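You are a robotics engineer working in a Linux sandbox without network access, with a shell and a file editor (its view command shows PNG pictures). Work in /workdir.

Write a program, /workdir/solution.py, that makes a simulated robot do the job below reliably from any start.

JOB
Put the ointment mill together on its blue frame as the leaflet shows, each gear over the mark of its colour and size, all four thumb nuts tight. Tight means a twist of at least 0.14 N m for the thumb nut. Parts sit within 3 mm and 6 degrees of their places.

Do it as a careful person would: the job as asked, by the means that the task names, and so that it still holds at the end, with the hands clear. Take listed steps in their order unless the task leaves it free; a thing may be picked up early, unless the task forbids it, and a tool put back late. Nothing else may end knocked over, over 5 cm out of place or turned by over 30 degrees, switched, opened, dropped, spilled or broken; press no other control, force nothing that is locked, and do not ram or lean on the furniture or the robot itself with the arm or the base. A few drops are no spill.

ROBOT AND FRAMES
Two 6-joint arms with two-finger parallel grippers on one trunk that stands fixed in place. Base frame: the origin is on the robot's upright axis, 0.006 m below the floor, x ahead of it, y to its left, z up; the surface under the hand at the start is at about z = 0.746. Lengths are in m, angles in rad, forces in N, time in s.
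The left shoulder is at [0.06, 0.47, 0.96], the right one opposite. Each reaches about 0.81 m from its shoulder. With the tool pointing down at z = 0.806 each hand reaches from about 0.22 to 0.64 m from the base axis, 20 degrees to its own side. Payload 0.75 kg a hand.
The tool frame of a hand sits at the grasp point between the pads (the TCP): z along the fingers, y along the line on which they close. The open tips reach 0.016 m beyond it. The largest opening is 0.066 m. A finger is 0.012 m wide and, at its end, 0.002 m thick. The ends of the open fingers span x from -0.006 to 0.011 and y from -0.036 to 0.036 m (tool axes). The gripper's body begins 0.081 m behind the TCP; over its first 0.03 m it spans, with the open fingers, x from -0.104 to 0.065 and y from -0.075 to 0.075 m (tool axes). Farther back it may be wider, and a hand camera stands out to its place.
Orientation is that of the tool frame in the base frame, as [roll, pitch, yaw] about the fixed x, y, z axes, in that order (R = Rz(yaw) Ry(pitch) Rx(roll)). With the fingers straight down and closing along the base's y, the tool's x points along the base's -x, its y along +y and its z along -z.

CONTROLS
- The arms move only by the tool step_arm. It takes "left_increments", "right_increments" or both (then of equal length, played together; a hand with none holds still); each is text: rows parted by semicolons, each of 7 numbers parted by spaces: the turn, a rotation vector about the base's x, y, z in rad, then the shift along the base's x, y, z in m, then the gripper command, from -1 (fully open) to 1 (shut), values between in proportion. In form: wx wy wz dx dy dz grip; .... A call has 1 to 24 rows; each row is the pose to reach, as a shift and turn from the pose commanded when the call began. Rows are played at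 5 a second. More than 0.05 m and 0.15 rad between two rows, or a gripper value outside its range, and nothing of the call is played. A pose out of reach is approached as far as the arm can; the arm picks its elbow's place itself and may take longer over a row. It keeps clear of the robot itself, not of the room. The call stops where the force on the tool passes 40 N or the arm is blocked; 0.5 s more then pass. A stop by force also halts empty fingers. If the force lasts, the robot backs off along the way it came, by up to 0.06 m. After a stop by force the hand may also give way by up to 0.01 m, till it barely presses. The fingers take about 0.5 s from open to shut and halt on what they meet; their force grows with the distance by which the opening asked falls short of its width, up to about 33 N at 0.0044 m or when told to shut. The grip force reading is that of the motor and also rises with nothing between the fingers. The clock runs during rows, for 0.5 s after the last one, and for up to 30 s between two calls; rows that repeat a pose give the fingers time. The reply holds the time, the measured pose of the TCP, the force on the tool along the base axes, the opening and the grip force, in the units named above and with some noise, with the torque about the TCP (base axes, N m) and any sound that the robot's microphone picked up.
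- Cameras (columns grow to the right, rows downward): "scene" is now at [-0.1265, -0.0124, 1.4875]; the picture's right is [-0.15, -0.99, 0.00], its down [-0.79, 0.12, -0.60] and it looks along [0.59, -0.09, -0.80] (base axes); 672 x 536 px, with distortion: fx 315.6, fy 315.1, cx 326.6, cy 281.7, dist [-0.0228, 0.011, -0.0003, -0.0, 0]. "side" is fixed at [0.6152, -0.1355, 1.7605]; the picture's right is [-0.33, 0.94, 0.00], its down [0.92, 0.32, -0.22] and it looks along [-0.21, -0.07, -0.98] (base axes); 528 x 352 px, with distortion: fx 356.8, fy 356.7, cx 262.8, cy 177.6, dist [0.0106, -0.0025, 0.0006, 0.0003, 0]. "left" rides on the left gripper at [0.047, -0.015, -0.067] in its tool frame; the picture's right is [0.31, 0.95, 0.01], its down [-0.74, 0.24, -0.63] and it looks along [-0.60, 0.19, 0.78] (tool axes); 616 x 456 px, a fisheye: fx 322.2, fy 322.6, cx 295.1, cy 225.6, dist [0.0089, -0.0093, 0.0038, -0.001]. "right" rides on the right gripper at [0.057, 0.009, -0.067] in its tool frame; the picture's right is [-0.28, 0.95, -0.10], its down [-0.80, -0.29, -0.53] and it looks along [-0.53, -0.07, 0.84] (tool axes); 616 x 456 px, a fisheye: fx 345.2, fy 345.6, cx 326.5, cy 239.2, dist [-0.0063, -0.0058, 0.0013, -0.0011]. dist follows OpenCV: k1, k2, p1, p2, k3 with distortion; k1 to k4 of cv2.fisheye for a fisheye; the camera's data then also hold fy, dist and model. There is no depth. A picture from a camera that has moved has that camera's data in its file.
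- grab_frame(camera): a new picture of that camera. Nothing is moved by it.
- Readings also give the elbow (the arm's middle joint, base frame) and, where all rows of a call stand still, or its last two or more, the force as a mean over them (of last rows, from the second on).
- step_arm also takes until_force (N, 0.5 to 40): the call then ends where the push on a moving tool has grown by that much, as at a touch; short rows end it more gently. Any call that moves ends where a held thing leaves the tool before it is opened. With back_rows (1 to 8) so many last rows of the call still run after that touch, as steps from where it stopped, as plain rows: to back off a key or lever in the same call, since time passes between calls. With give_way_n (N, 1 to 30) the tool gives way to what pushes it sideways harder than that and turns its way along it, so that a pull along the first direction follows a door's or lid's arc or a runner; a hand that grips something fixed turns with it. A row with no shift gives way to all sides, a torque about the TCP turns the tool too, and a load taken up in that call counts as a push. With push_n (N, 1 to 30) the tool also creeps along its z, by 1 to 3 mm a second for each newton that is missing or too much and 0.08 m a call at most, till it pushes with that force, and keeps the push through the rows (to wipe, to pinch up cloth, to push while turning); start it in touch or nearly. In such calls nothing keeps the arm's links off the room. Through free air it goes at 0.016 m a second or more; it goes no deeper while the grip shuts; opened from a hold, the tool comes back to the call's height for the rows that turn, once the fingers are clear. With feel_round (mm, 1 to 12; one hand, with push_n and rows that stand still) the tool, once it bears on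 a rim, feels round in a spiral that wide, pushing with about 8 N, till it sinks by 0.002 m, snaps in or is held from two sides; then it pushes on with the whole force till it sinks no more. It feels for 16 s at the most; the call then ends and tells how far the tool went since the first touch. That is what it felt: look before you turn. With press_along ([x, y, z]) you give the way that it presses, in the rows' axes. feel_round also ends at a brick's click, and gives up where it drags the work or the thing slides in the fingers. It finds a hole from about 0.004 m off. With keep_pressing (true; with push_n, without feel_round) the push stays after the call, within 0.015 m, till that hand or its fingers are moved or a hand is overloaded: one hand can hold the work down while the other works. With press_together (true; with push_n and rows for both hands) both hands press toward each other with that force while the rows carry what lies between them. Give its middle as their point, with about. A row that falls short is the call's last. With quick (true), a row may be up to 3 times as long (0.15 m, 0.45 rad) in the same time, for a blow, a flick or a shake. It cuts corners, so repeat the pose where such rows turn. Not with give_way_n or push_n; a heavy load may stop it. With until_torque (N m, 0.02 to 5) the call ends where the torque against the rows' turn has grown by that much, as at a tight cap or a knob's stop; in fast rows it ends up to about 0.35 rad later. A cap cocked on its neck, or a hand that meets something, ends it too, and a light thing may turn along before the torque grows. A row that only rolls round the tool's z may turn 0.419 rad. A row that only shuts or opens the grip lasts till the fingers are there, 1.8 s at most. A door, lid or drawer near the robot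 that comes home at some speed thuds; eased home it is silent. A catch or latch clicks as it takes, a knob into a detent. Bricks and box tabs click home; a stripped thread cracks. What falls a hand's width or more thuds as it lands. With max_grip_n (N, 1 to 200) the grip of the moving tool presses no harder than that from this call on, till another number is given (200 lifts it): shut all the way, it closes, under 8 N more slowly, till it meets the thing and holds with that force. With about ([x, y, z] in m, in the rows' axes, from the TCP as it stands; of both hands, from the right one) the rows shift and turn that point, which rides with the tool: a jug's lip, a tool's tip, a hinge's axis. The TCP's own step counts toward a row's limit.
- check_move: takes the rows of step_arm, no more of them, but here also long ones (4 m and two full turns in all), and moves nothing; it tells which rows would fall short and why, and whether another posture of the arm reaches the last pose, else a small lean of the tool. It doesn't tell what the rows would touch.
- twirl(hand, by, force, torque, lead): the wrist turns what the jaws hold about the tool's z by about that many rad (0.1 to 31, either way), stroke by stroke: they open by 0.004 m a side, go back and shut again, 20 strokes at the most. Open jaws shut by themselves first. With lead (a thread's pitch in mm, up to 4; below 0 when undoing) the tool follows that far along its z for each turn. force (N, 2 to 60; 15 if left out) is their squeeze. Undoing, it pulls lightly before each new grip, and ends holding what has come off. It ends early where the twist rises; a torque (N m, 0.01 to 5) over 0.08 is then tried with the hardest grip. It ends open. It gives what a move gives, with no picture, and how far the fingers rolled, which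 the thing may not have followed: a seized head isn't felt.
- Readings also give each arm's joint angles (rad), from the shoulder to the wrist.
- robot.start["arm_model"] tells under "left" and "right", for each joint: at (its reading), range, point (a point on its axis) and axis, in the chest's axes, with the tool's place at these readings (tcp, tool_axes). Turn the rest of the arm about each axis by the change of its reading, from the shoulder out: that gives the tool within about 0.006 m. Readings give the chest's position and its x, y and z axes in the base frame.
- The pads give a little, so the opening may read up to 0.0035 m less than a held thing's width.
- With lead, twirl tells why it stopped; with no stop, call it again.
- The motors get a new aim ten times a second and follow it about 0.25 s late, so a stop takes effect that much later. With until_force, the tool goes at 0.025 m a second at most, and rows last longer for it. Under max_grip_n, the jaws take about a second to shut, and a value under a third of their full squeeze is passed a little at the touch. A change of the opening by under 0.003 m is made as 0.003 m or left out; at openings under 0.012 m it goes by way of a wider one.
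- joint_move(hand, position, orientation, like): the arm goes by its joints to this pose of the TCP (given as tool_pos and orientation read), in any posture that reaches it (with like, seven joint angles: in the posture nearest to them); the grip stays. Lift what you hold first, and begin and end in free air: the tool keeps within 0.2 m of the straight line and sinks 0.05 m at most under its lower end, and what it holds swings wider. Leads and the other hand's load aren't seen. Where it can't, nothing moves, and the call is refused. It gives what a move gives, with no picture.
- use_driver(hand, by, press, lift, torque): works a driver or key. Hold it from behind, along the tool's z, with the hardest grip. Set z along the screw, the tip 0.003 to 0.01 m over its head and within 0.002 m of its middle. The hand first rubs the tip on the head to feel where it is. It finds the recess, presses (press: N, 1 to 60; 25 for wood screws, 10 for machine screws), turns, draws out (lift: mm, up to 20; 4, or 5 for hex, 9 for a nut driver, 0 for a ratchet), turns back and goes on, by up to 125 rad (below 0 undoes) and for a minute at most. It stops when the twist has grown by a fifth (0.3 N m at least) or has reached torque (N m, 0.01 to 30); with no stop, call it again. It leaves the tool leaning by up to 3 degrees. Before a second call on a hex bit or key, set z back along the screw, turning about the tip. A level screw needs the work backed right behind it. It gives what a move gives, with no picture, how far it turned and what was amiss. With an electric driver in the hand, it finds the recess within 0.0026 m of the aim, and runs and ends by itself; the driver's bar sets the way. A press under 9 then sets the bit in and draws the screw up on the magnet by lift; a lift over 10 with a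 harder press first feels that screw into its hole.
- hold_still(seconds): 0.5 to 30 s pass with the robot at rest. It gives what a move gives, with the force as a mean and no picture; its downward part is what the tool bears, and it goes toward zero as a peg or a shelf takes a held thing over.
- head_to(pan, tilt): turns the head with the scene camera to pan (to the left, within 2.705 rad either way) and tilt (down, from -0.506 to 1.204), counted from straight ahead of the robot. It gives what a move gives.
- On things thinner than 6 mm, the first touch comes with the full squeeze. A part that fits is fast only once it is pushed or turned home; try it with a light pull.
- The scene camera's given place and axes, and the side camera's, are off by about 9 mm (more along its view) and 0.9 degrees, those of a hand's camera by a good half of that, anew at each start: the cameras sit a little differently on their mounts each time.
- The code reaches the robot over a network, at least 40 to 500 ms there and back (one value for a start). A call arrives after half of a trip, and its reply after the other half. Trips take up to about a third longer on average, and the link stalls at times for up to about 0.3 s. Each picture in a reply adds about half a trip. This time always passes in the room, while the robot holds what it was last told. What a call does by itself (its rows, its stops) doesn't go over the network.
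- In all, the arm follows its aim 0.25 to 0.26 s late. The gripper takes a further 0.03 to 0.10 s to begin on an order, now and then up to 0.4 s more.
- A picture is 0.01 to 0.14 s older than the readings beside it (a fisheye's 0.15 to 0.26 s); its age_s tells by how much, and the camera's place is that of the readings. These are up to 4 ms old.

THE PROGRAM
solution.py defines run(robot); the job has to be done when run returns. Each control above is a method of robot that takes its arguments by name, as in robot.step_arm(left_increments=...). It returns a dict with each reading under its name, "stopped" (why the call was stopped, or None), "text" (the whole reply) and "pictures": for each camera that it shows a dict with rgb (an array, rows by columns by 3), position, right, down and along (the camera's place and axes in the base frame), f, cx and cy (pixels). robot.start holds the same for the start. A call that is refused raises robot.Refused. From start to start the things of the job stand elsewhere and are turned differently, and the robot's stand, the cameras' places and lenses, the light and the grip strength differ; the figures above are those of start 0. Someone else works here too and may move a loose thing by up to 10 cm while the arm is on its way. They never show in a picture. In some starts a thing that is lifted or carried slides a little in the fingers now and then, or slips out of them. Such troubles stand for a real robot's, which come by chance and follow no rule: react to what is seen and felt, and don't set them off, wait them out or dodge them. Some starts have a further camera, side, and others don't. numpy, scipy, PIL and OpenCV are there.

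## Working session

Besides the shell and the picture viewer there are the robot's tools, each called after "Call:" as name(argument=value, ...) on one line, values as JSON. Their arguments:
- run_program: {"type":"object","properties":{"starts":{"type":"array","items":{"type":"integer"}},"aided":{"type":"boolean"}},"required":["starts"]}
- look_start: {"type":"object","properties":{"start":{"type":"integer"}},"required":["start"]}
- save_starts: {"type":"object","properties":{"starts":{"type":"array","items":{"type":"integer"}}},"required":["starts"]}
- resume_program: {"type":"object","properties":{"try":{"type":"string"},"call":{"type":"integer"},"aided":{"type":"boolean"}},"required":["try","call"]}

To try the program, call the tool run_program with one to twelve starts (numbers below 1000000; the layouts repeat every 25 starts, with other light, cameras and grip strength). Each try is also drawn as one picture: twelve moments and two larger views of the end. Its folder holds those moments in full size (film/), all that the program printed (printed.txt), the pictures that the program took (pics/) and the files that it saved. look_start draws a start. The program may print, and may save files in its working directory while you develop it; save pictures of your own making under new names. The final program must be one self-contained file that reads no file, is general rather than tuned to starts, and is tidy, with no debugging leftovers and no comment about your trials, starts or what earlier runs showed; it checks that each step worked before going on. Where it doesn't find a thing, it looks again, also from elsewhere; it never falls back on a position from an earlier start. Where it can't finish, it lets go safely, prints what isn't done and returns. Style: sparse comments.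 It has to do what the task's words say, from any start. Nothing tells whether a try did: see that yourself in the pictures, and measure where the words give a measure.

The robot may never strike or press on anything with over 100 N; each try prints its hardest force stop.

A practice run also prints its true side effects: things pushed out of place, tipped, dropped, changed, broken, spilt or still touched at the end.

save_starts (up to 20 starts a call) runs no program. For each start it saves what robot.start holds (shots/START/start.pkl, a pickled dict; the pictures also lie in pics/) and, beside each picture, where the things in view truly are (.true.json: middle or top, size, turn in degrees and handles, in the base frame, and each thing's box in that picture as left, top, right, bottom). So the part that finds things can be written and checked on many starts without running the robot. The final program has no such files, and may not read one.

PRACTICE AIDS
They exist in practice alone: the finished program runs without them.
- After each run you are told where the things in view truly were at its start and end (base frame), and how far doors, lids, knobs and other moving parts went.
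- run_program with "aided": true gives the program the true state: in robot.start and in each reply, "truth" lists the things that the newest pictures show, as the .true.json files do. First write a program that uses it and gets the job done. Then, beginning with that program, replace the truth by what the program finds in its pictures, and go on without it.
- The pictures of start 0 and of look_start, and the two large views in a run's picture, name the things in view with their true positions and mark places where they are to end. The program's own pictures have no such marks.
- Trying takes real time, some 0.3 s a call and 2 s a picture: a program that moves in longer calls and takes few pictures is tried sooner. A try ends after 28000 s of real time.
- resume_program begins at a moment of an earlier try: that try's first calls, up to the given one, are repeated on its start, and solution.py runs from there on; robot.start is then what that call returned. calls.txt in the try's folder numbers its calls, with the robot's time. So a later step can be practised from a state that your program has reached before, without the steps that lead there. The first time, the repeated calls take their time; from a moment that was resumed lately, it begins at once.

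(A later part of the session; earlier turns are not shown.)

```bash
cd /workdir && cat src/k_hand.py
```

```text
# ---------------------------------------------------------------- taking hold and letting go

STROKE = 2.89


class Handler(Worker):
    """Picks, places, slides and turns things."""

    def sight(self, arm, part, shift, turn):
        """Fits a part that lies before the hand."""
        self.world.doubt(part, shift, turn)
        twins = part.twins()
        if not self.world.track(part, [self.rig.look(arm)], 0.45, twins):
            raise Lost(part)
        if len(twins) > 1 and norm(gap(part.T, twins[0])[3:]) > 20 * DEG:
            raise Trouble(f"the {part.name} lies another way round")

    def reach_for(self, part, carry):
        """Brings the open fingers to either side of the part."""
        arm, hold, opening = carry.arm, self.plan.hold(carry.grasp), self.plan.opening(carry.grasp)
        arm.grip, arm.endwise = min(WIDEST, opening + 0.02), part.toppled
        out = arm.way_out(part.T @ hold)
        self.travel(arm, shifted(part.T @ hold, out * 0.05))
        self.sight(arm, part, 4 * MM, 2 * DEG)
        arm.grip = opening
        arm.settle(arm.hand, shifted(part.T @ hold, out * 0.027), 2 * MM)
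        self.sight(arm, part, 1.5 * MM, 1 * DEG)
        self.close_in(arm, part.T @ hold)

    @staticmethod
    def close_in(arm, T):
        for distance, within, tries in ((0.02, 1.2 * MM, 5), (0.009, 1.2 * MM, 1), (0, 0.9 * MM, 4), (0, 1.8 * MM, 4)):
            arm.settle(arm.hand, shifted(T, arm.way_out(T) * distance), within, tries)
        if norm(gap(T, arm.hand.T)[:3]) > 4 * MM:
            raise Trouble(f"the {arm.name} hand's fingers don't get to their place")

    def shut(self, part, carry):
        carry.arm.width = carry.grasp.width * self.world.size
        carry.arm.set_grip(0.0)
        self.check_grip(carry.arm, part)

    @staticmethod
    def check_grip(arm, part):
        if not arm.holding:
            raise Lost(part)

    @staticmethod
    def back_off(arm):
        arm.rise(arm.way_out(arm.hand.T) * (0.05 if arm.endwise else 0.04))

    def pick(self, part, carry):
        arm, hold = carry.arm, self.plan.hold(carry.grasp)
        self.reach_for(part, carry)
        self.shut(part, carry)
        part.origin, part.carry = part.T, carry
        off = gap(inv(hold) @ inv(part.T) @ arm.hand.T, np.eye(4)) * [1, 0, 1, 0, 1, 0]
        part.hang(arm.hand, arm.hand.T @ inv(hold @ nudged(np.eye(4), off)))
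        arm.load, part.seat = part, None
        arm.rise(EZ * 0.022)
        self.check_grip(arm, part)
        self.follow_load(arm, [self.rig.look(arm)])

    def watch(self, arm, eyes):
        self.check_grip(arm, arm.load)
        views = [self.rig.look(eye) for eye in eyes]
        if not self.follow_mill(views):
            raise Lost(self.world.frame)
        if not self.follow_load(arm, views):
            raise Lost(arm.load)

    @staticmethod
    def sink(arm, target, floor, patience=3):
        """Lowers the load, kept over the target, till it is down to `floor` or rests; gives the height left."""
        part, bias = arm.load, arm.bias
        heights = [np.inf] * patience + [part.T[2, 3] - target[2, 3]]
        while floor < heights[-1] < heights[-1 - patience] - 1.5 * MM:
            step = gap(target, part.T)
            step[2] = -np.clip(heights[-1] - max(floor, 0), 2.5 * MM, 4.5 * MM)
            free = arm.steer(step, part.T[:3, 3])
            heights.append(part.T[2, 3] - target[2, 3])
            if not free:
                break
        arm.bias = bias
        return heights[-1]

    def insert(self, part, place, eyes):
        """Dips the held part into its place, each time a little to another side, till it goes in."""
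        arm, drop, entry = part.carry.arm, part.carry.drop, part.kind.entry * self.world.size
        for attempt in range(15):
            if attempt % 3 == 0:
                arm.settle(part, shifted(place.T, EZ * (entry + 6 * MM)), 1.2 * MM)
                self.watch(arm, eyes)
            aside = 0.45 * MM * np.sqrt(max(0, attempt - 1)) * rot(EZ * 2.4 * attempt)[0]
            arm.settle(part, shifted(place.T, aside + EZ * (entry + 3 * MM)), 0.6 * MM, 5)
            height = self.sink(arm, shifted(place.T, aside), drop + MM if drop else -3 * MM, 3 + attempt // 5)
            self.check_grip(arm, part)
            if height < drop + min(2.5 * MM, entry / 2):
                self.watch(arm, eyes)
                if self.misfit(part, shifted(place.T, EZ * np.clip(height, 0, drop))) < 1:
                    return
        raise Trouble(f"the {part.name} doesn't go home")

    @staticmethod
    def misfit(part, target):
        """How far a part is from a pose, as a share of what may be allowed."""
        error = gap(part.T, target)
        error[5] *= part.kind.turns < 3
        return max(norm(error[:3]) / (2.7 * MM), norm(error[3:]) / (4 * DEG))

    def release(self, part, parent, T):
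        arm, grasp, obstacles = part.carry.arm, part.carry.grasp, self.world.solids(part)
        plays = [play for play in np.arange(3 * MM, grasp.play, MM)
                 if self.plan.grip_space(arm, arm.hand.T, self.plan.opening(grasp, play), obstacles) > MM]
        arm.relax()
        arm.set_grip(self.plan.opening(grasp, max(plays, default=3 * MM)))
        part.hang(parent, T)
        arm.load = None
        self.back_off(arm)

    def set_down(self, part, target):
        """Puts the held part on the table, or a roller back into the cradle."""
        arm = part.carry.arm
        self.travel(arm, shifted(target, EZ * 0.02) @ inv(part.offset.value))
        self.follow_load(arm, [self.rig.look(arm)])
        arm.settle(part, shifted(target, EZ * 0.012), 1.5 * MM, 4)
        self.sink(arm, target, -MM)
        rest = nudged(target, gap(part.T, target) * (1, 1, 0, 0, 0, 1))
        self.release(part, self.world.bearer(rest), rest)
        if part.toppled:
            self.regain(part)
        else:
            self.sight(arm, part, 3 * MM, 2 * DEG)

    def fit_in(self, part, seat):
        """Puts the held part into its place on the frame."""
        arm, place = part.carry.arm, self.world.place(part, seat, part.carry.target)
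        gate = place.T @ pose(part.kind.gate)
        self.travel(arm, gate @ inv(part.offset.value))
        eyes = self.station(arm.other, part, [gate, place.T])
        self.watch(arm, eyes)
        self.insert(part, place, eyes)
        self.release(part, self.world.frame, place.T)
        views = [self.rig.look(eye) for eye in eyes]
        self.follow_mill(views)
        self.check_seat(part, seat, views)

    def check_seat(self, part, seat, views):
        part.seat = None
        self.world.doubt(part, 1.5 * MM, 1.5 * DEG)
        if not self.world.track(part, views, 0.42):
            raise Lost(part)
        if self.misfit(part, self.world.place(part, seat, part.T).T) > 1:
            raise Trouble(f"the {part.name} doesn't sit right")
        part.seat = seat

    def slide(self, body, handle, carries, track):
        """Slides a body over the table by one hold on `handle`, or by two, which can also turn it."""
        arms = [carry.arm for carry in carries]
        for carry in carries:
            self.reach_for(handle, carry)
            self.shut(handle, carry)
        start, hands, biases = body.T, np.array([arm.hand.T for arm in arms]), [arm.bias for arm in arms]
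        first = hands[:, :3, 3]
        for T in track + track[-1:] * 5:
            error, moves = gap(T, body.T), {}
            if T is track[-1] and norm(error[:2]) < 7 * MM and abs(error[5]) < 3 * DEG:
                break
            step = error / max(1, norm(error[:2]) / 0.025, abs(error[5]) / 0.1)
            rows = 6 if min(arm.q[2] for arm in arms) > EASY_BEND else 9
            for arm, goal in zip(arms, nudged(body.T, step) @ inv(start) @ hands):
                shift = gap(goal, arm.hand.T)[:3] * (1, 1, 0)
                rising = arm.solve(shifted(arm.hand.T, shift))[1] < arm.q[1]
                aim = shifted(arm.aimed, EZ * (goal[2, 3] - arm.aimed[2, 3] + (9 * MM if rising else 0)))
                own = np.r_[shift, 0, 0, gap(goal, aim)[5]]
                moves[arm] = [arm.solve(nudged(aim, own * (i + 1) / rows)) for i in range(rows)]
            self.rig.play(moves)
            now = np.array([arm.hand.T[:3, 3] for arm in arms])
            turn = swing(*[(points[-1] - points[0]) * (1, 1, 0) for points in (first, now)]) if arms[1:] else 0 * EZ
            body.hang(body.parent, shifted(turned(start, turn, first.mean(0)), (now - first).mean(0) * (1, 1, 0)))
            for arm in arms:
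                self.check_grip(arm, handle)
        for arm, bias in zip(arms, biases):
            arm.bias = bias
            arm.relax()
        for carry in carries:
            carry.arm.set_grip(self.plan.opening(carry.grasp))
            self.back_off(carry.arm)

    @staticmethod
    def wring(arm, free):
        """One stroke, by short steps past the `free` angle; true where the nut has come tight."""
        start, opening, twists = arm.hand.T, arm.opening, [0.0] * 3
        while arm.aim[5] < STROKE:
            step = min(0.1 if max(twists[-3:]) > 0.6 * TIGHT else max(0.4, free), STROKE + 0.01 - arm.aim[5])
            arm.roll(arm.aim[5] + step)
            twists.append(arm.twist)
            free -= step
            # On a nut that turns no farther, weak fingers begin to roll off sideways.
            rolling_off = norm(gap(arm.hand.T, start)[:2]) > 4 * MM and arm.opening < opening - MM
            if rolling_off or (np.mean(twists[-3:]) > TIGHT and twists[-1] > TIGHT):
                return max(twists) > TIGHT + 0.03
        return False

    def screw_down(self, nut, carry, spot, bottom):
        """Turns the nut stroke by stroke till it is tight, which is expected at the height `bottom`."""
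        arm = carry.arm
        for stroke in range(13):
            arm.roll(-STROKE)
            error = spot - EZ * min(stroke, 5) * 0.8 * MM - arm.hand.T[:3, 3]
            if norm(error * (1, 1, 0.6)) > 1.8 * MM:
                arm.glide(0.7 * error)
            self.shut(nut, carry)
            free = 2 * np.pi * ((nut.T[2, 3] - bottom) / PITCH - 1.2)
            nut.hang(nut.parent, shifted(nut.T, -EZ * PITCH * STROKE / np.pi))
            tight = self.wring(arm, free)
            arm.set_grip(self.plan.opening(carry.grasp))
            if tight:
                return
        raise Trouble("a thumb nut doesn't get tight")
```

```bash
cd /workdir && cat src/l_job.py
```

```text
# ---------------------------------------------------------------- the job

class Assembly(Handler):
    """The steps of the leaflet."""

    def __init__(self, robot):
        super().__init__(robot)
        self.frame_way = []

    def persist(self, step, *arguments, tries=7):
        for _ in range(tries - 1):
            try:
                return step(*arguments)
            except Trouble as trouble:
                self.recover(trouble)
        return step(*arguments)

    def recover(self, trouble):
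        """Empties the hands and finds again what was lost."""
        lost = [trouble.part]
        for arm in self.arms:
            self.plan.failures.append((arm, arm.hand.T))
            lost.append(self.let_go(arm))
        if self.world.frame in lost:
            self.regain_frame()
        for part in self.world.parts[:]:
            if part in lost:
                self.regain(part)

    def let_go(self, arm):
        """Puts down what the hand holds and takes the hand into free air; gives that part if its place is in doubt."""
        part, world = arm.load, self.world
        if part and arm.holding:
            with part.supposed(part.origin):
                carry = self.plan.ferry(part, [world.frame.solid()], arms=[arm], holds=[part.carry.grasp])
            with contextlib.suppress(Trouble):
                return self.set_down(part, carry.target if carry else part.origin)
        if arm.load and arm.holding:
            self.sink(arm, shifted(part.T, EZ * (world.height - part.solid().bottom)), 0)
        if arm.load:
            part.hang(world.table, part.T)
            arm.load = None
        if arm.grip == 0:
            arm.set_grip(min(WIDEST, max(arm.opening, arm.width) + 8 * MM))
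        if part or not self.plan.in_air(self.plan.swept(arm, arm.q), world.solids()):
            self.back_off(arm)
        return part

    def put_aside(self, part, carry):
        if not carry:
            raise Trouble(f"there is no way to move the {part.name}")
        self.pick(part, carry)
        self.set_down(part, carry.target)

    def clear_way(self, body, track, blockers):
        keep_out = [self.world.cradle.solid(self.world.cradle_home), self.world.frame.solid(self.frame_way[-1])]
        for part in blockers:
            self.put_aside(part, self.plan.ferry(part, keep_out + [body.solid(T) for T in track]))

    def shift_cradle(self, track):
        """Slides the cradle by one of the rollers that lie in it."""
        world = self.world
        carry, handle = self.easiest(world.cradled, lambda part: track[-1] @ part.offset.value)
        if not carry:
            raise Trouble("the rollers are out of reach")
        self.slide(world.cradle, handle, [carry], track)
        world.doubt(world.cradle, 5 * MM, 4 * DEG)
        for roller in world.cradled:
            world.doubt(roller, 1.2 * MM, 0.7 * DEG)
        if not self.follow(world.cradle, world.cradled, [self.rig.look(carry.arm)]):
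            raise Lost(handle)

    def least_bend(self, cradle):
        """How straight an elbow gets in fetching the rollers with the cradle at this pose; 0 where one can't be had."""
        world, bends = self.world, [FAIR_BEND]
        with world.frame.supposed(self.frame_way[-1]), world.cradle.supposed(cradle):
            for roller in world.cradled:
                carry = self.plan.best_carry(roller, [world.seat_pose(dict(STEPS)[roller.kind])])
                bends.append(carry.arm.solve(roller.T @ self.plan.hold(carry.grasp))[2] if carry else 0.0)
        return min(bends)

    def draw_cradle(self, reach):
        """Draws the cradle in till its rollers are within that reach, or farther where that eases the elbow."""
        keep_out = [self.world.frame.solid(T) for T in self.frame_way]
        options = [self.plan.cradle_track(within, keep_out) for within in np.arange(max(reach, 0.5), 0.48, -0.025)]
        track, blockers = max(options, key=lambda option: round(self.least_bend(shifted(option[0][-1], EX * 8 * MM)), 1))
        self.clear_way(self.world.cradle, track, blockers)
        self.shift_cradle(track)

    def bring_rollers(self):
        """Draws the cradle nearer where a roller would be too heavy for the outstretched arm."""
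        cradle, self.frame_way = self.world.cradle, self.plan.frame_track()[0]
        for kind in ROLLERS:
            self.search_table(kind)
        for _ in range(2):
            farthest = self.plan.roller_reach(cradle.T)
            if farthest > EASY_REACH + 0.015 or self.least_bend(cradle.T) < 0.8 * FAIR_BEND:
                self.draw_cradle(min(EASY_REACH, farthest - 0.02))

    def return_cradle(self):
        cradle, home = self.world.cradle, self.world.cradle_home
        for _ in range(2):
            way = gap(home, cradle.T)[:3] * (1, 1, 0)
            if norm(way) > 0.035:
                short = 0.025 * (self.plan.roller_reach(home) > EASY_REACH)
                self.shift_cradle(line(cradle.T, shifted(cradle.T, way - capped(way, short)), 0.025))

    def bring_frame(self):
        """Slides the frame into easy reach, after clearing its way."""
        frame = self.world.frame
        for _ in range(4):
            if frame.T[0, 3] < 0.37 and np.isfinite(self.plan.work_strain(frame.T, 8 * MM)):
                return
            self.frame_way, blockers = self.plan.frame_track()
            self.clear_way(frame, self.frame_way, blockers)
            self.slide(frame, frame, *self.plan.stud_holds(self.frame_way))
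            self.world.doubt(frame, 5 * MM, 3 * DEG)
            if not self.follow_mill([self.rig.look(arm) for arm in self.arms]):
                raise Lost(frame)
        raise Trouble("the frame doesn't come into reach")

    def easiest(self, parts, target_of):
        options = [(self.plan.best_carry(part, [target_of(part)]), part) for part in parts]
        return min(options, key=lambda option: option[0].cost if option[0] else np.inf)

    def hand_on(self, parts, seat, limit):
        """Sets one of the parts, the uppermost first, down where it is easier to take to its seat."""
        for part in sorted(parts, key=lambda part: -part.solid().middle[2]):
            carry = self.plan.relay(part, self.world.seat_pose(seat), limit)
            if carry:
                self.put_aside(part, carry)
                return True
        return False

    def install(self, kind, seat):
        world = self.world
        self.search_table(kind)
        if kind in ROLLERS and [part.parent for part in world.loose(*ROLLERS)] == [world.cradle]:
            self.return_cradle()
        for _ in range(5):
            parts = [part for part in world.loose(kind) if part.parent is world.frame] or world.loose(kind)
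            if self.misfit(parts[0], world.place(parts[0], seat, parts[0].T).T) < 1:
                parts[0].seat = seat
                return
            carry, part = self.easiest(parts, lambda part: world.seat_pose(seat))
            cost = carry.cost if carry else np.inf
            if cost > HARD and self.hand_on([part] if carry else parts, seat, cost / 2):
                continue
            if not carry:
                break
            self.pick(part, carry)
            return self.fit_in(part, seat)
        if kind in ROLLERS and world.cradled:
            self.draw_cradle(self.plan.roller_reach(world.cradle.T) - 0.04)
        raise Trouble(f"the {kind.name} is out of reach", part)

    def tighten(self, nut):
        world, seat = self.world, nut.seat
        place = world.place(nut, seat, nut.T)
        with nut.supposed(place.T):
            carry = self.plan.best_carry(nut, [place.T], holds=[grasp for grasp in NUT.grasps if grasp.R[2, 2] < -0.999])
        if not carry:
            raise Trouble("a thumb nut is out of reach")
        arm, spot = carry.arm, Node(place, pose(EZ * (0.027 - THREAD * world.size), carry.grasp.R))
        self.park(arm.other)
        arm.grip = self.plan.opening(carry.grasp)
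        self.travel(arm, shifted(spot.T, EZ * 0.035))
        if not self.follow_mill([self.rig.look(arm)]):
            raise Lost(world.frame)
        self.close_in(arm, spot.T)
        arm.relax()
        self.screw_down(nut, carry, spot.T[:3, 3], place.T[2, 3] - THREAD * world.size)
        self.back_off(arm)
        nut.tight = True
        nut.hang(world.frame, world.place(nut, seat, nut.T).T)
        views = [self.rig.look(arm)]
        self.follow_mill(views)
        self.check_seat(nut, seat, views)

    def complete(self, kind, seat):
        if not self.world.occupant(seat):
            self.install(kind, seat)
        if kind is NUT and not self.world.occupant(seat).tight:
            self.tighten(self.world.occupant(seat))

    def inspect(self):
        """Looks at the finished mill from both sides: the parts that only rest on it must still be in place."""
        for arm in self.arms:
            self.park(arm)
        views = [self.look_from(arm, T) for arm in self.arms
                 for T in self.plan.tour(arm, self.world.frame.T[:3, 3] + EZ * 0.06, 1)]
        self.follow_mill(views)
        for part in self.world.mill:
            if part.kind in (POT, CHUTE, GUARD, HOPPER):
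                self.check_seat(part, part.seat, views)

    def build(self):
        for kind, seat in STEPS:
            self.persist(self.complete, kind, seat)
        self.inspect()

    def assemble(self):
        self.survey()
        self.persist(self.bring_rollers)
        self.persist(self.bring_frame)
        self.persist(self.build, tries=2)

    def withdraw(self):
        for step in (self.let_go, self.park):
            for arm in self.arms:
                with contextlib.suppress(Trouble):
                    step(arm)

    def left_undone(self):
        for kind, seat in STEPS:
            part = self.world.occupant(seat)
            if not part or (kind is NUT and not part.tight):
                yield f"{'tighten' if part else 'fit'} the {kind.name}"


def run(robot):
    job = Assembly(robot)
    try:
        job.assemble()
    except Exception as trouble:
        print(f"Giving up: {trouble}.")
    job.withdraw()
    undone = ", ".join(job.left_undone())
    print(f"Not done: {undone}." if undone else "The mill is together and its four thumb nuts are tight.")
```

```bash
cd /workdir && cat src/j_work.py
```

```text
# ---------------------------------------------------------------- moving about and looking

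class Worker:
    """Moves the arms through free air and keeps the belief up to date."""

    def __init__(self, robot):
        self.world = World()
        self.belief = self.world.belief
        self.rig = Rig(robot, self.belief)
        self.arms = self.rig.arms
        self.plan = Planner(self.world, self.arms)

    def travel(self, arm, goal):
        for pace in np.array([1, 0.6, 0.4, 0.3]) * (0.028 if arm.load else 0.042):
            route = self.plan.route(arm, goal)
            if goal is not arm.parking and arm.other.grip and self.plan.crosses(arm, [arm.q] + route):
                self.park(arm.other)
            free = arm.follow(route, pace)
            if arm.load and not arm.holding:
                raise Lost(arm.load)
            if free and arm.ease():
                return arm.anchor() if arm.adrift and not arm.load else None
        raise Trouble(f"the {arm.name} arm doesn't get through")

    def park(self, arm):
        if norm(gap(arm.parking, arm.hand.T)[:3]) > 0.04:
            self.travel(arm, arm.parking)

    def look_from(self, arm, T):
        arm.grip = WIDEST
        self.travel(arm, T)
        return self.rig.look(arm)

    def look_over(self, x, y, count=1):
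        """Views of a place on the table by the hand on that side."""
        arm = self.arms[int(y < 0)]
        return [self.look_from(arm, T) for T in self.plan.tour(arm, np.array([x, y, self.world.height]), count)]

    def spot_frame(self):
        """Finds the frame roughly with the head's camera."""
        world, rest = self.world, pose(EZ * self.world.height)
        frame = Part(FRAME, world, rest)
        for pan, tilt, least in ((-0.1, 0.93, 0.72), (0.25, 0.8, 0.7), (-0.45, 0.8, 0.65), (0.0, 0.95, 0.5)):
            self.rig.turn_head(pan, tilt)
            view = self.rig.overview()
            world.doubt(frame, 8 * MM, 3 * DEG)
            before = self.belief.snapshot()
            peaks = scan([view], frame, rest, ((0.34, 0.76), (-0.36, 0.2)), [])
            if world.track(frame, [view], least, [T for _, T in peaks[:10]]):
                (x, y), yaw = frame.T[:2, 3], yaw_of(frame.T)
                self.belief.restore(before)
                frame.hang(world.table, flat_pose(x, y, world.height, yaw))
                world.doubt(frame, 0.017, 3 * DEG)
                world.frame = frame
                return view
        raise Trouble("the frame is not to be seen")

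    def calibrate(self, views, overview):
        """Learns the cameras' mounts from the fingers, and the arms' errors from the frame."""
        world, belief = self.world, self.belief
        for arm in self.arms:
            fit(belief, [(v, finger) for v in views if v.camera.offset is arm.mount for finger in v.blockers[:2]])
            belief.loosen(arm.mount, [0.3 * MM] * 3 + [0] * 3)
        for view in views:
            belief.start(view.camera.parent.offset, view.camera.parent.parent.slack())
        prior, good = belief.cov, []
        for view in views * 2:
            if view not in good and world.track(world.frame, [view]):
                good.append(view)
        if any(sum(view.camera.offset is arm.mount for view in good) < 3 for arm in self.arms):
            raise Trouble("the hands' cameras don't show the frame clearly")
        belief.cov = prior
        fit(belief, [(view, world.frame) for view in good], search=False)
        for settled in (world.scale, world.table.offset, *(arm.mount for arm in self.arms)):
            belief.fix(settled)
        belief.start(overview.camera.offset, [8 * MM, 8 * MM, 12 * MM] + [0.9 * DEG] * 3)
        fit(belief, [(overview, world.frame)])

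    def survey(self):
        world = self.world
        for arm in self.arms:
            self.park(arm)
        overview, near, wide = self.spot_frame(), [], []
        middle = world.frame.T[:3, 3]
        for arm in self.arms:
            near += [self.look_from(arm, T) for T in self.plan.tour(arm, middle + EZ * 0.04, 6)]
            for ahead, aside, slant in ((0.05, 0.27, 30), (-0.16, 0.22, 20)):
                target = middle + (ahead, aside * arm.side - 0.02, 0)
                wide.append(self.look_from(arm, outlook(arm, target, 0.38, 17, slant, 0)))
            self.park(arm)
        self.calibrate(near + wide, overview)
        for kind in KIT:
            world.find(kind, [overview] + wide + near[::2], count=self.missing(kind))
        for view in near + wide:
            self.belief.drop(view.camera.parent.offset)
        for kind in KIT:
            self.search_table(kind)
        world.bound(overview)

    def missing(self, kind):
        return sum(k is kind for k, _ in STEPS) - sum(part.kind is kind for part in self.world.parts)

    def search_table(self, wanted):
        """Looks the table over for the parts of one kind, from where one was last seen, and notes others that it finds."""
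        world, around = self.world, self.world.last_seen.get(wanted)
        places = [np.array(place) for place in itertools.product((0.34, 0.58), (0.24, 0.02, -0.2, -0.42))]
        if around is None:
            rounds = [(place, 3, fallen) for fallen in (False, True) for place in places]
        else:
            places.sort(key=lambda place: norm(place - around))
            rounds = [(around, 3, True), (around, 6, True)] + [(place, 3, True) for place in places]
        for turn, (place, count, fallen) in enumerate(rounds):
            # A part that is still missing may lie under another, and show once that is gone.
            if not self.missing(wanted) or (around is not None and turn > 1 and world.loose(wanted)):
                return
            views = self.look_over(*place, count)
            if place is around:
                world.review(views, around)
            for kind in filter(self.missing, KIT):
                world.find(kind, views, np.c_[place - 0.14, place + 0.14], self.missing(kind), fallen)
        if self.missing(wanted):
            raise Trouble(f"a {wanted.name} is not to be found")

    def regain(self, part):
        """Finds a part again, near where it was thought to be or else anywhere on the table."""
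        world, around = self.world, part.T[:2, 3]
        if part.parent is not world.table:
            world.doubt(part, 5 * MM, 8 * DEG)
            if world.track(part, self.look_over(*around, 3), 0.5):
                return
        world.forget(part)
        self.search_table(part.kind)

    def follow(self, base, bodies, views):
        """Fits a base, by bodies that move with it, to new views."""
        before = self.belief.snapshot()
        for shift, turn in ((0.5 * MM, 0.2 * DEG), (6 * MM, 3 * DEG)):
            self.world.doubt(base, shift, turn, afresh=False)
            if fit(self.belief, [(view, body) for view in views for body in bodies], self.world.bodies)[0] > 0.5:
                return True
            self.belief.restore(before)
        return False

    def follow_mill(self, views):
        return self.follow(self.world.frame, self.world.mill, views)

    def regain_frame(self):
        """Finds the frame again after it has moved."""
        world, frame = self.world, self.world.frame
        for arm in self.arms:
            self.park(arm)
        view, (x, y) = self.rig.overview(), frame.T[:2, 3]
        peaks = scan([view], frame, pose(EZ * world.height), ((x - 0.14, x + 0.14), (y - 0.14, y + 0.14)), [])
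        world.doubt(frame, 6 * MM, 3 * DEG)
        world.track(frame, [view], 0.3, [frame.T] + [T for _, T in peaks[:4]])
        views = [self.look_from(arm, T) for arm in self.arms if not arm.load
                 for T in self.plan.tour(arm, frame.T[:3, 3] + EZ * 0.04, 1)]
        if not self.follow_mill(views):
            raise Trouble("the frame is not to be seen")

    def follow_load(self, arm, views):
        """Fits the part in the hand, which may have slid in the fingers."""
        part = arm.load
        for slide, swivel, least in ((2 * MM, 3 * DEG, 0.55), (6 * MM, 12 * DEG, 0.37), (6 * MM, 25 * DEG, 0.42)):
            about_tips = np.linalg.solve(twist_matrix(part.offset.value), twist_matrix(pose(TIP * 0.6)))
            self.belief.start(part.offset, about_tips * [slide, 0.5 * MM, slide, swivel / 2, swivel, swivel / 3])
            if self.world.track(part, views, least):
                return True
        return False

    def station(self, helper, part, poses):
        """Brings the free hand to where it can watch; gives the arms whose cameras are then of use."""
        T = self.plan.vantage(helper, part, poses)
        for _ in range(2):
            if T is not None and not self.plan.crosses(helper, [helper.q] + self.plan.route(helper, T)):
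                self.travel(helper, T)
                return [helper.other, helper]
            self.park(helper)
        return [helper.other]
```

```bash
cd /workdir && cat src/c_models.py
```

```text
# ---------------------------------------------------------------- the kit (mm; x right, y to the rear, z up)

def frame_shape():
    s = Shape(4.0)
    s.box((-102, 102), (-119, 119), (0, 12), "blue", 1.2)
    s.box((-53.5, 53.5), (89, 108.7), (12, 57.7), "blue", 0.9)
    teeth = ((-47, -17.6), (5.6, 19.4), (42.6, 56.4), (79.6, 108.7))
    for side in (-1, 1):
        xs = (53.5 * side, 70.2 * side)
        s.box(xs, (-47, 108.7), (12, 70), "blue", 0.9)
        for i, (a, b) in enumerate(teeth):
            s.prism(xs, [(a, 70), (b, 70), (a, 86), (b, 86), (a + 2 * (i > 0), 88.1), (b - 2 * (i < 3), 88.1)],
                    "blue", 0.9)
        for end in (-1, 1):
            s.drum((62 * side, 31 + 69 * end, 88), (62 * side, 31 + 69 * end, 134), 2.9, "steel", 0.8)
            s.drum((87 * side, 31 + 74 * end, 12), (87 * side, 31 + 74 * end, 22), 3, "steel", 0.8)
        s.drum((12 * side, -43, 12), (12 * side, -43, 22), 3, "steel", 0.8)
        s.patch((73.8 * side, 96.3 * side), (-34.3, 96.1), 12.2)
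    for side, y, half in ((1, -6, 12), (1, 31, 20.8), (-1, 31, 11), (-1, 68, 22)):
        s.patch((76.2 * side, 93.9 * side), (y - half, y + half), 12.2)
    s.patch((-97.3, -34.8), (-107.6, -87.1), 12.2)
    s.ring((0, -87.4, 16.6), EZ, 26.4)
    s.ring((0, -87.4, 16.6), EZ, 28.8, 0.5)
    return s.finish()


def roller_shape(red, green):
    s = Shape()
    s.drum((-52.2, 0, 0), (52.2, 0, 0), 18.1, "white", 1.8)
    for side, radius, paint in ((-1, red, "red"), (1, green, "green")):
        s.box((54.3 * side, 69.9 * side), (-10.9, 10.9), (-12.2, 12.2), "brass", 0.3)
        s.box((54.6 * side, 69.7 * side), (-5.9, 5.9), (12.2, 30), "brass", 0.3)
        if radius:
            s.drum((78 * side, 0, 0), (86 * side, 0, 0), radius, paint, weight=0.5)
    return s.finish()


def cradle_shape():
    s = Shape(5.0)
    s.box((-72, 72), (-90, 90), (0, 6), "brass")
    for side in (-1, 1):
        s.box((54 * side, 70 * side), (-88, 88), (6, 24), "brass")
    return s.finish(2)


def bar_shape():
    s = Shape()
    s.box((-9, 9), (-80, 80), (0, 11.9), "steel", 0.3)
    s.drum((0, 18.5, 11.9), (0, 18.5, 21), 2.6, "steel", 0.8)
    for y in (-69, 69):
        s.ring((0, y, 11.9), EZ, 3.2, 1.5)
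    return s.finish(2)


def guard_shape():
    s = Shape(4.0)
    s.box((7.8, 11), (-66, 66), (0, 98), "yellow", 1)
    s.box((-11, 11), (-82, 82), (98, 101), "yellow", 1)
    for end in (-1, 1):
        s.box((-11, 11), (66 * end, 82 * end), (0, 98), "yellow", 1)
    s.box((3.2, 8.8), (-21.7, 21.7), (101, 121), "yellow", 1)
    return s.finish(2)


def hopper_shape():
    s = Shape()
    corners = ((1, 1), (1, -1), (-1, -1), (-1, 1))
    for i in range(4):
        s.block([(a * (x - wall), b * (y - wall), z) for a, b in (corners[i], corners[i - 1])
                 for x, y, z in ((44, 8.1, 0), (50, 23, 42)) for wall in (0, 2.1)], "steel")
    for side in (-1, 1):
        s.box((46.2 * side, 71 * side), (-9.8, 9.8), (18.2, 21.5), "steel")
        s.ring((62 * side, 0, 21.5), EZ, 3.6)
    return s.finish(2)


def chute_shape():
    s = Shape()
    s.box((-21.9, 21.9), (-8.8, 8.8), (0, 42.5), "black", 0.5)
    ends = ((18.6, -28, 41), (48.6, 16, 61.3))
    s.block([(side * x, y, z - d) for x, y, z in ends for side in (-1, 1) for d in (0, 3.3)], "steel")
    for side in (-1, 1):
        s.block([(side * (x - w), y, z + d) for x, y, z in ends for w in (0, 2.6) for d in (0, 11.9)], "steel")
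    return s.finish()


def pot_shape():
    s = Shape()
    s.drum((0, 0, 0), (0, 0, 32.1), 25, "steel")
    s.ring((0, 0, 32.1), EZ, 22.2)
    return s.finish(99)


def nut_shape():
    s = Shape(2.0)
    s.drum((0, 0, 5), (0, 0, 16.2), 13, "black", 2.2)
    s.drum((0, 0, 0), (0, 0, 5), 7.4, "black", rims=(True, False))
    s.ring((0, 0, 16.2), EZ, 2.9)
    s.ring((0, 0, 0), -EZ, 2.9)
    return s.finish(99)


# ---------------------------------------------------------------- the hand (mm, tool axes)

WEDGE = np.array([(-1.5, 0, 15.7), (8.4, 0, 15.7), (8.4, 1.6, 15.7), (-1.5, 1.6, 15.7),
                  (-14.3, 3.4, -21.6), (16, 3.4, -21.6), (16, 17.5, -21.6), (-14.3, 17.5, -21.6)])


def finger_shape(side):
    s = Shape(1.5, creases=0.0)
    knee = [(x, y, -44) for x in (-22, 22) for y in (5.3, 27)]
    root = [(x, y, z) for x, z in ((-24, -50), (30, -49), (34, -58), (-24, -81), (28, -81)) for y in (5.3, 34)]
    for corners in (WEDGE, np.vstack([WEDGE[4:], knee]), np.vstack([knee, root])):
        s.block(corners * [1, side, 1], "black")
    s.finish()
    s.weight = s.weight * (s.centre[:, 2] > -20 * MM)
    return s


def palm_shape():
    s = Shape(8.0)
    s.box((-32, 32), (-75, 75), (-108, -81), "black")
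    s.box((-106, -32), (-26, 26), (-142, -93), "black")
    s.box((32, 70), (-30, 30), (-100, -62), "black")
    s.box((-35, 35), (-35, 35), (-230, -108), "black")
    return s.finish()


def link_shape():
    s = Shape(20.0)
    s.box((-32, 32), (-32, 32), (-320, 0), "black")
    return s.finish()


def stand_shape():
    s = Shape(200.0)
    s.box((0, 172), (-560, 560), (740, 835), "black")
    return s.finish()


TIP = WEDGE[:2].mean(0) * MM
FINGERS = {side: finger_shape(side) for side in (-1, 1)}
PALM, LINK, STAND = palm_shape(), link_shape(), stand_shape()


# ---------------------------------------------------------------- how each part is held and where it goes

Grasp = namedtuple("Grasp", "R point back width play cost")
LEANS = range(-56, 57, 8)


class Kind:
    """A sort of part. It fits its place in `turns` attitudes, meets it `entry` above it and comes in by `gate`."""

    def __init__(self, name, shape, holds, turns=1, entry=0.0, gate=(0, 0, 0), weight=1.0):
        self.name, self.shape, self.grasps, self.turns, self.weight = name, shape, list(holds), turns, weight
        self.entry, self.gate = entry * MM, np.array(gate) * MM
        self.symmetries = [flat_pose(0, 0, 0, 2 * np.pi * i / turns) for i in range(turns)]
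        self.attitudes, self.leanings, self.rescues = [np.eye(3)], [], []

    def topples(self, falls, *holds, leans=()):
        """Notes how it can lie or lean when fallen (by how many degrees, toward which side) and how it is held then."""
        for attitudes, angles in ((self.attitudes, falls), (self.leanings, leans)):
            attitudes += [rot(rot(EZ * side * DEG) @ EY * tilt * DEG) for tilt, side in sorted(angles)]
        self.rescues = list(itertools.chain(*holds))


def grasps(point, across, into, width, play, leans, cost=0.0, tip=TIP):
    """Holds with the fingertips down to `point`, closing along `across` and leaning about that line."""
    for lean, flip in itertools.product(np.array(leans) * DEG, (1, -1)):
        y, z = flip * across, rot(across * lean) @ into
        R = np.c_[np.cross(y, z), y, z]
        yield Grasp(R, np.array(point) * MM, R @ tip + into * 5 * MM * abs(np.sin(lean)), width * MM, play * MM, cost)


def all_round(centre, across, depth, width, play, cost=0.0):
    """Holds from every side, closing along `across`, with the fingertips `depth` past the centre."""
    for angle in np.arange(0, 360, 15) * DEG:
        into = rot(across * angle) @ unit(np.cross(across, EZ if abs(across[2]) < 0.5 else EX))
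        yield from grasps(centre + depth * into, across, into, width, play, [0], cost)


def diameters(height, depth, width, play):
    return [all_round(EZ * height, rot(EZ * yaw * DEG) @ EX, depth, width, play) for yaw in range(0, 180, 20)]


def roller_grasps(places=(-15, 0, 15), rolls=range(-42, 43, 7)):
    for x, roll in itertools.product(places, rolls):
        R = rot(EX * roll * DEG)
        yield from grasps(x * EX - 7 * R[:, 2], R[:, 1], -R[:, 2], 36.2, 9, range(-40, 41, 10), abs(x) / 30)


def round_grasps(height, width, play, tip):
    for yaw in range(0, 180, 20):
        yield from grasps(EZ * height, rot(EZ * yaw * DEG) @ EX, -EZ, width, play, range(-40, 41, 10), tip=tip)


def chute_grasps():
    for side, along in itertools.product((-1, 1), (0.35, 0.5, 0.65)):
        point, across = (side * (17.3 + 30 * along), -28 + 44 * along, 44.1 + 20.3 * along), unit((44, -30 * side, 0))
        into = unit(np.cross((30 * side, 44, 20.3), across))
        yield from grasps(point, across, into, 2.2, 11, range(-50, 51, 10), 2 * (0.65 - along))


def stud_grasps():
    """Holds on the two front studs that leave room for the other hand."""
    for side, yaw, lean in itertools.product((-1, 1), range(0, 180, 15), LEANS):
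        across, depth = rot(EZ * yaw * DEG) @ EY, min(0.026, 0.03 * np.cos(lean * DEG))
        for grasp in grasps((62 * side, -38, 119), across, -EZ, 5.8, 26, [lean], abs(across[0]), TIP - depth * EZ):
            if (side * (PALM.corners @ grasp.R[0] + grasp.point[0] - grasp.back[0])).min() > 0.028:
                yield grasp


def line_grasps(points, across, width, play, costs):
    return [grasp for point, cost in zip(points, costs)
            for grasp in grasps(point, across, -EZ, width, play, LEANS, cost)]


def roller_kind(name, red, green):
    kind = Kind(name, roller_shape(red, green), roller_grasps(), 1, 24, (0, 0, 38), 13.0)
    kind.topples(itertools.product((25, 50, 85, 115), (-90, 90)), roller_grasps([0], range(50, 311, 10)))
    return kind


FRAME = Kind("frame", frame_shape(), stud_grasps())
DRIVE = roller_kind("drive roller", 12.9, 22.7)
FEED = roller_kind("feed roller", 24.2, 0)
OUTLET = roller_kind("outlet roller", 0, 14.2)
POT = Kind("pot", pot_shape(), round_grasps(15, 50, 16, TIP), 18, 5, (0, -3, 20))
CHUTE = Kind("chute", chute_shape(), chute_grasps(), 1, 10, (0, -4, 26))
GUARD = Kind("guard", guard_shape(), line_grasps([(6, 0, 104)], EX, 5.6, 20, [0]), 1, 10, (12, 0, 26))
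BAR = Kind("clamp bar", bar_shape(), line_grasps([(0, y, 2.5) for y in (0, -20, 20)], EX, 18, 12, (0, 1, 1)), 1, 22,
           (0, 0, 38))
NUT = Kind("thumb nut", nut_shape(), round_grasps(3, 26, 14, TIP * EZ), 18, 3.7, (0, 0, 19))
HOPPER = Kind("hopper", hopper_shape(), line_grasps([(0, 0, 27)], EY, 46, 18, [0]), 2, 9, (0, 0, 32))
POT.topples([(90, 0), (180, 0)], *diameters(16, 6, 50, 16))
NUT.topples([(45, 0), (90, 0), (180, 0)], *diameters(10.4, 2, 26, 14))
BAR.topples([(45, 0), (45, 180), (90, 0), (90, 180), (175, -90)], all_round((0, 0, 6), EZ, 0, 11.9, 10))
GUARD.topples([(90, 0), (90, 180)], all_round((6, 0, 112), EY, 2, 43.4, 12),
              leans=itertools.product((12, 28, 50, 74), (0, 180)))
HOPPER.topples([(70, -90), (70, 90), (180, 90)],
               *(all_round((47.8 * side, 0, 35), unit((7, 0, -side)), 4, 2.1, 12) for side in (-1, 1)),
               *(all_round((61 * side, 0, 19.9), EZ, 5, 3.3, 12, 1) for side in (-1, 1)))
CHUTE.topples([(63, -90), (80, -30), (80, -150), (83, 90), (155, -90)], all_round((0, 0, 22), EX, 5, 43.8, 14),
              all_round((0, 0, 20), EY, 5, 17.6, 14), all_round((0, 11, 57.4), unit((0, -20.3, 44)), 3, 3, 10, 1))
ROLLERS = (DRIVE, FEED, OUTLET)
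CRADLE, CRADLE_HEIGHT = cradle_shape(), 36 * MM
THREAD, PITCH, TIGHT = 6.3 * MM, 1.0 * MM, 0.205

# The leaflet's steps: a part, and where it is set on the frame (x, y, z in mm, turn in degrees).
STEPS = [(DRIVE, (0, 31, 82, 0)), (FEED, (0, 68, 82, 0)), (OUTLET, (0, -6, 82, 0)),
         (POT, (0, -87.4, 12, 0)), (CHUTE, (0, -43, 12, 0)),
         (GUARD, (-87, 31, 12, 180)), (GUARD, (87, 31, 12, 0)),
         (BAR, (-62, 31, 112, 0)), (BAR, (62, 31, 112, 0)),
         *[(NUT, (x, y, 130.3, 0)) for y in (100, -38) for x in (62, -62)],
         (HOPPER, (0, 49.5, 105.7, 0))]
```

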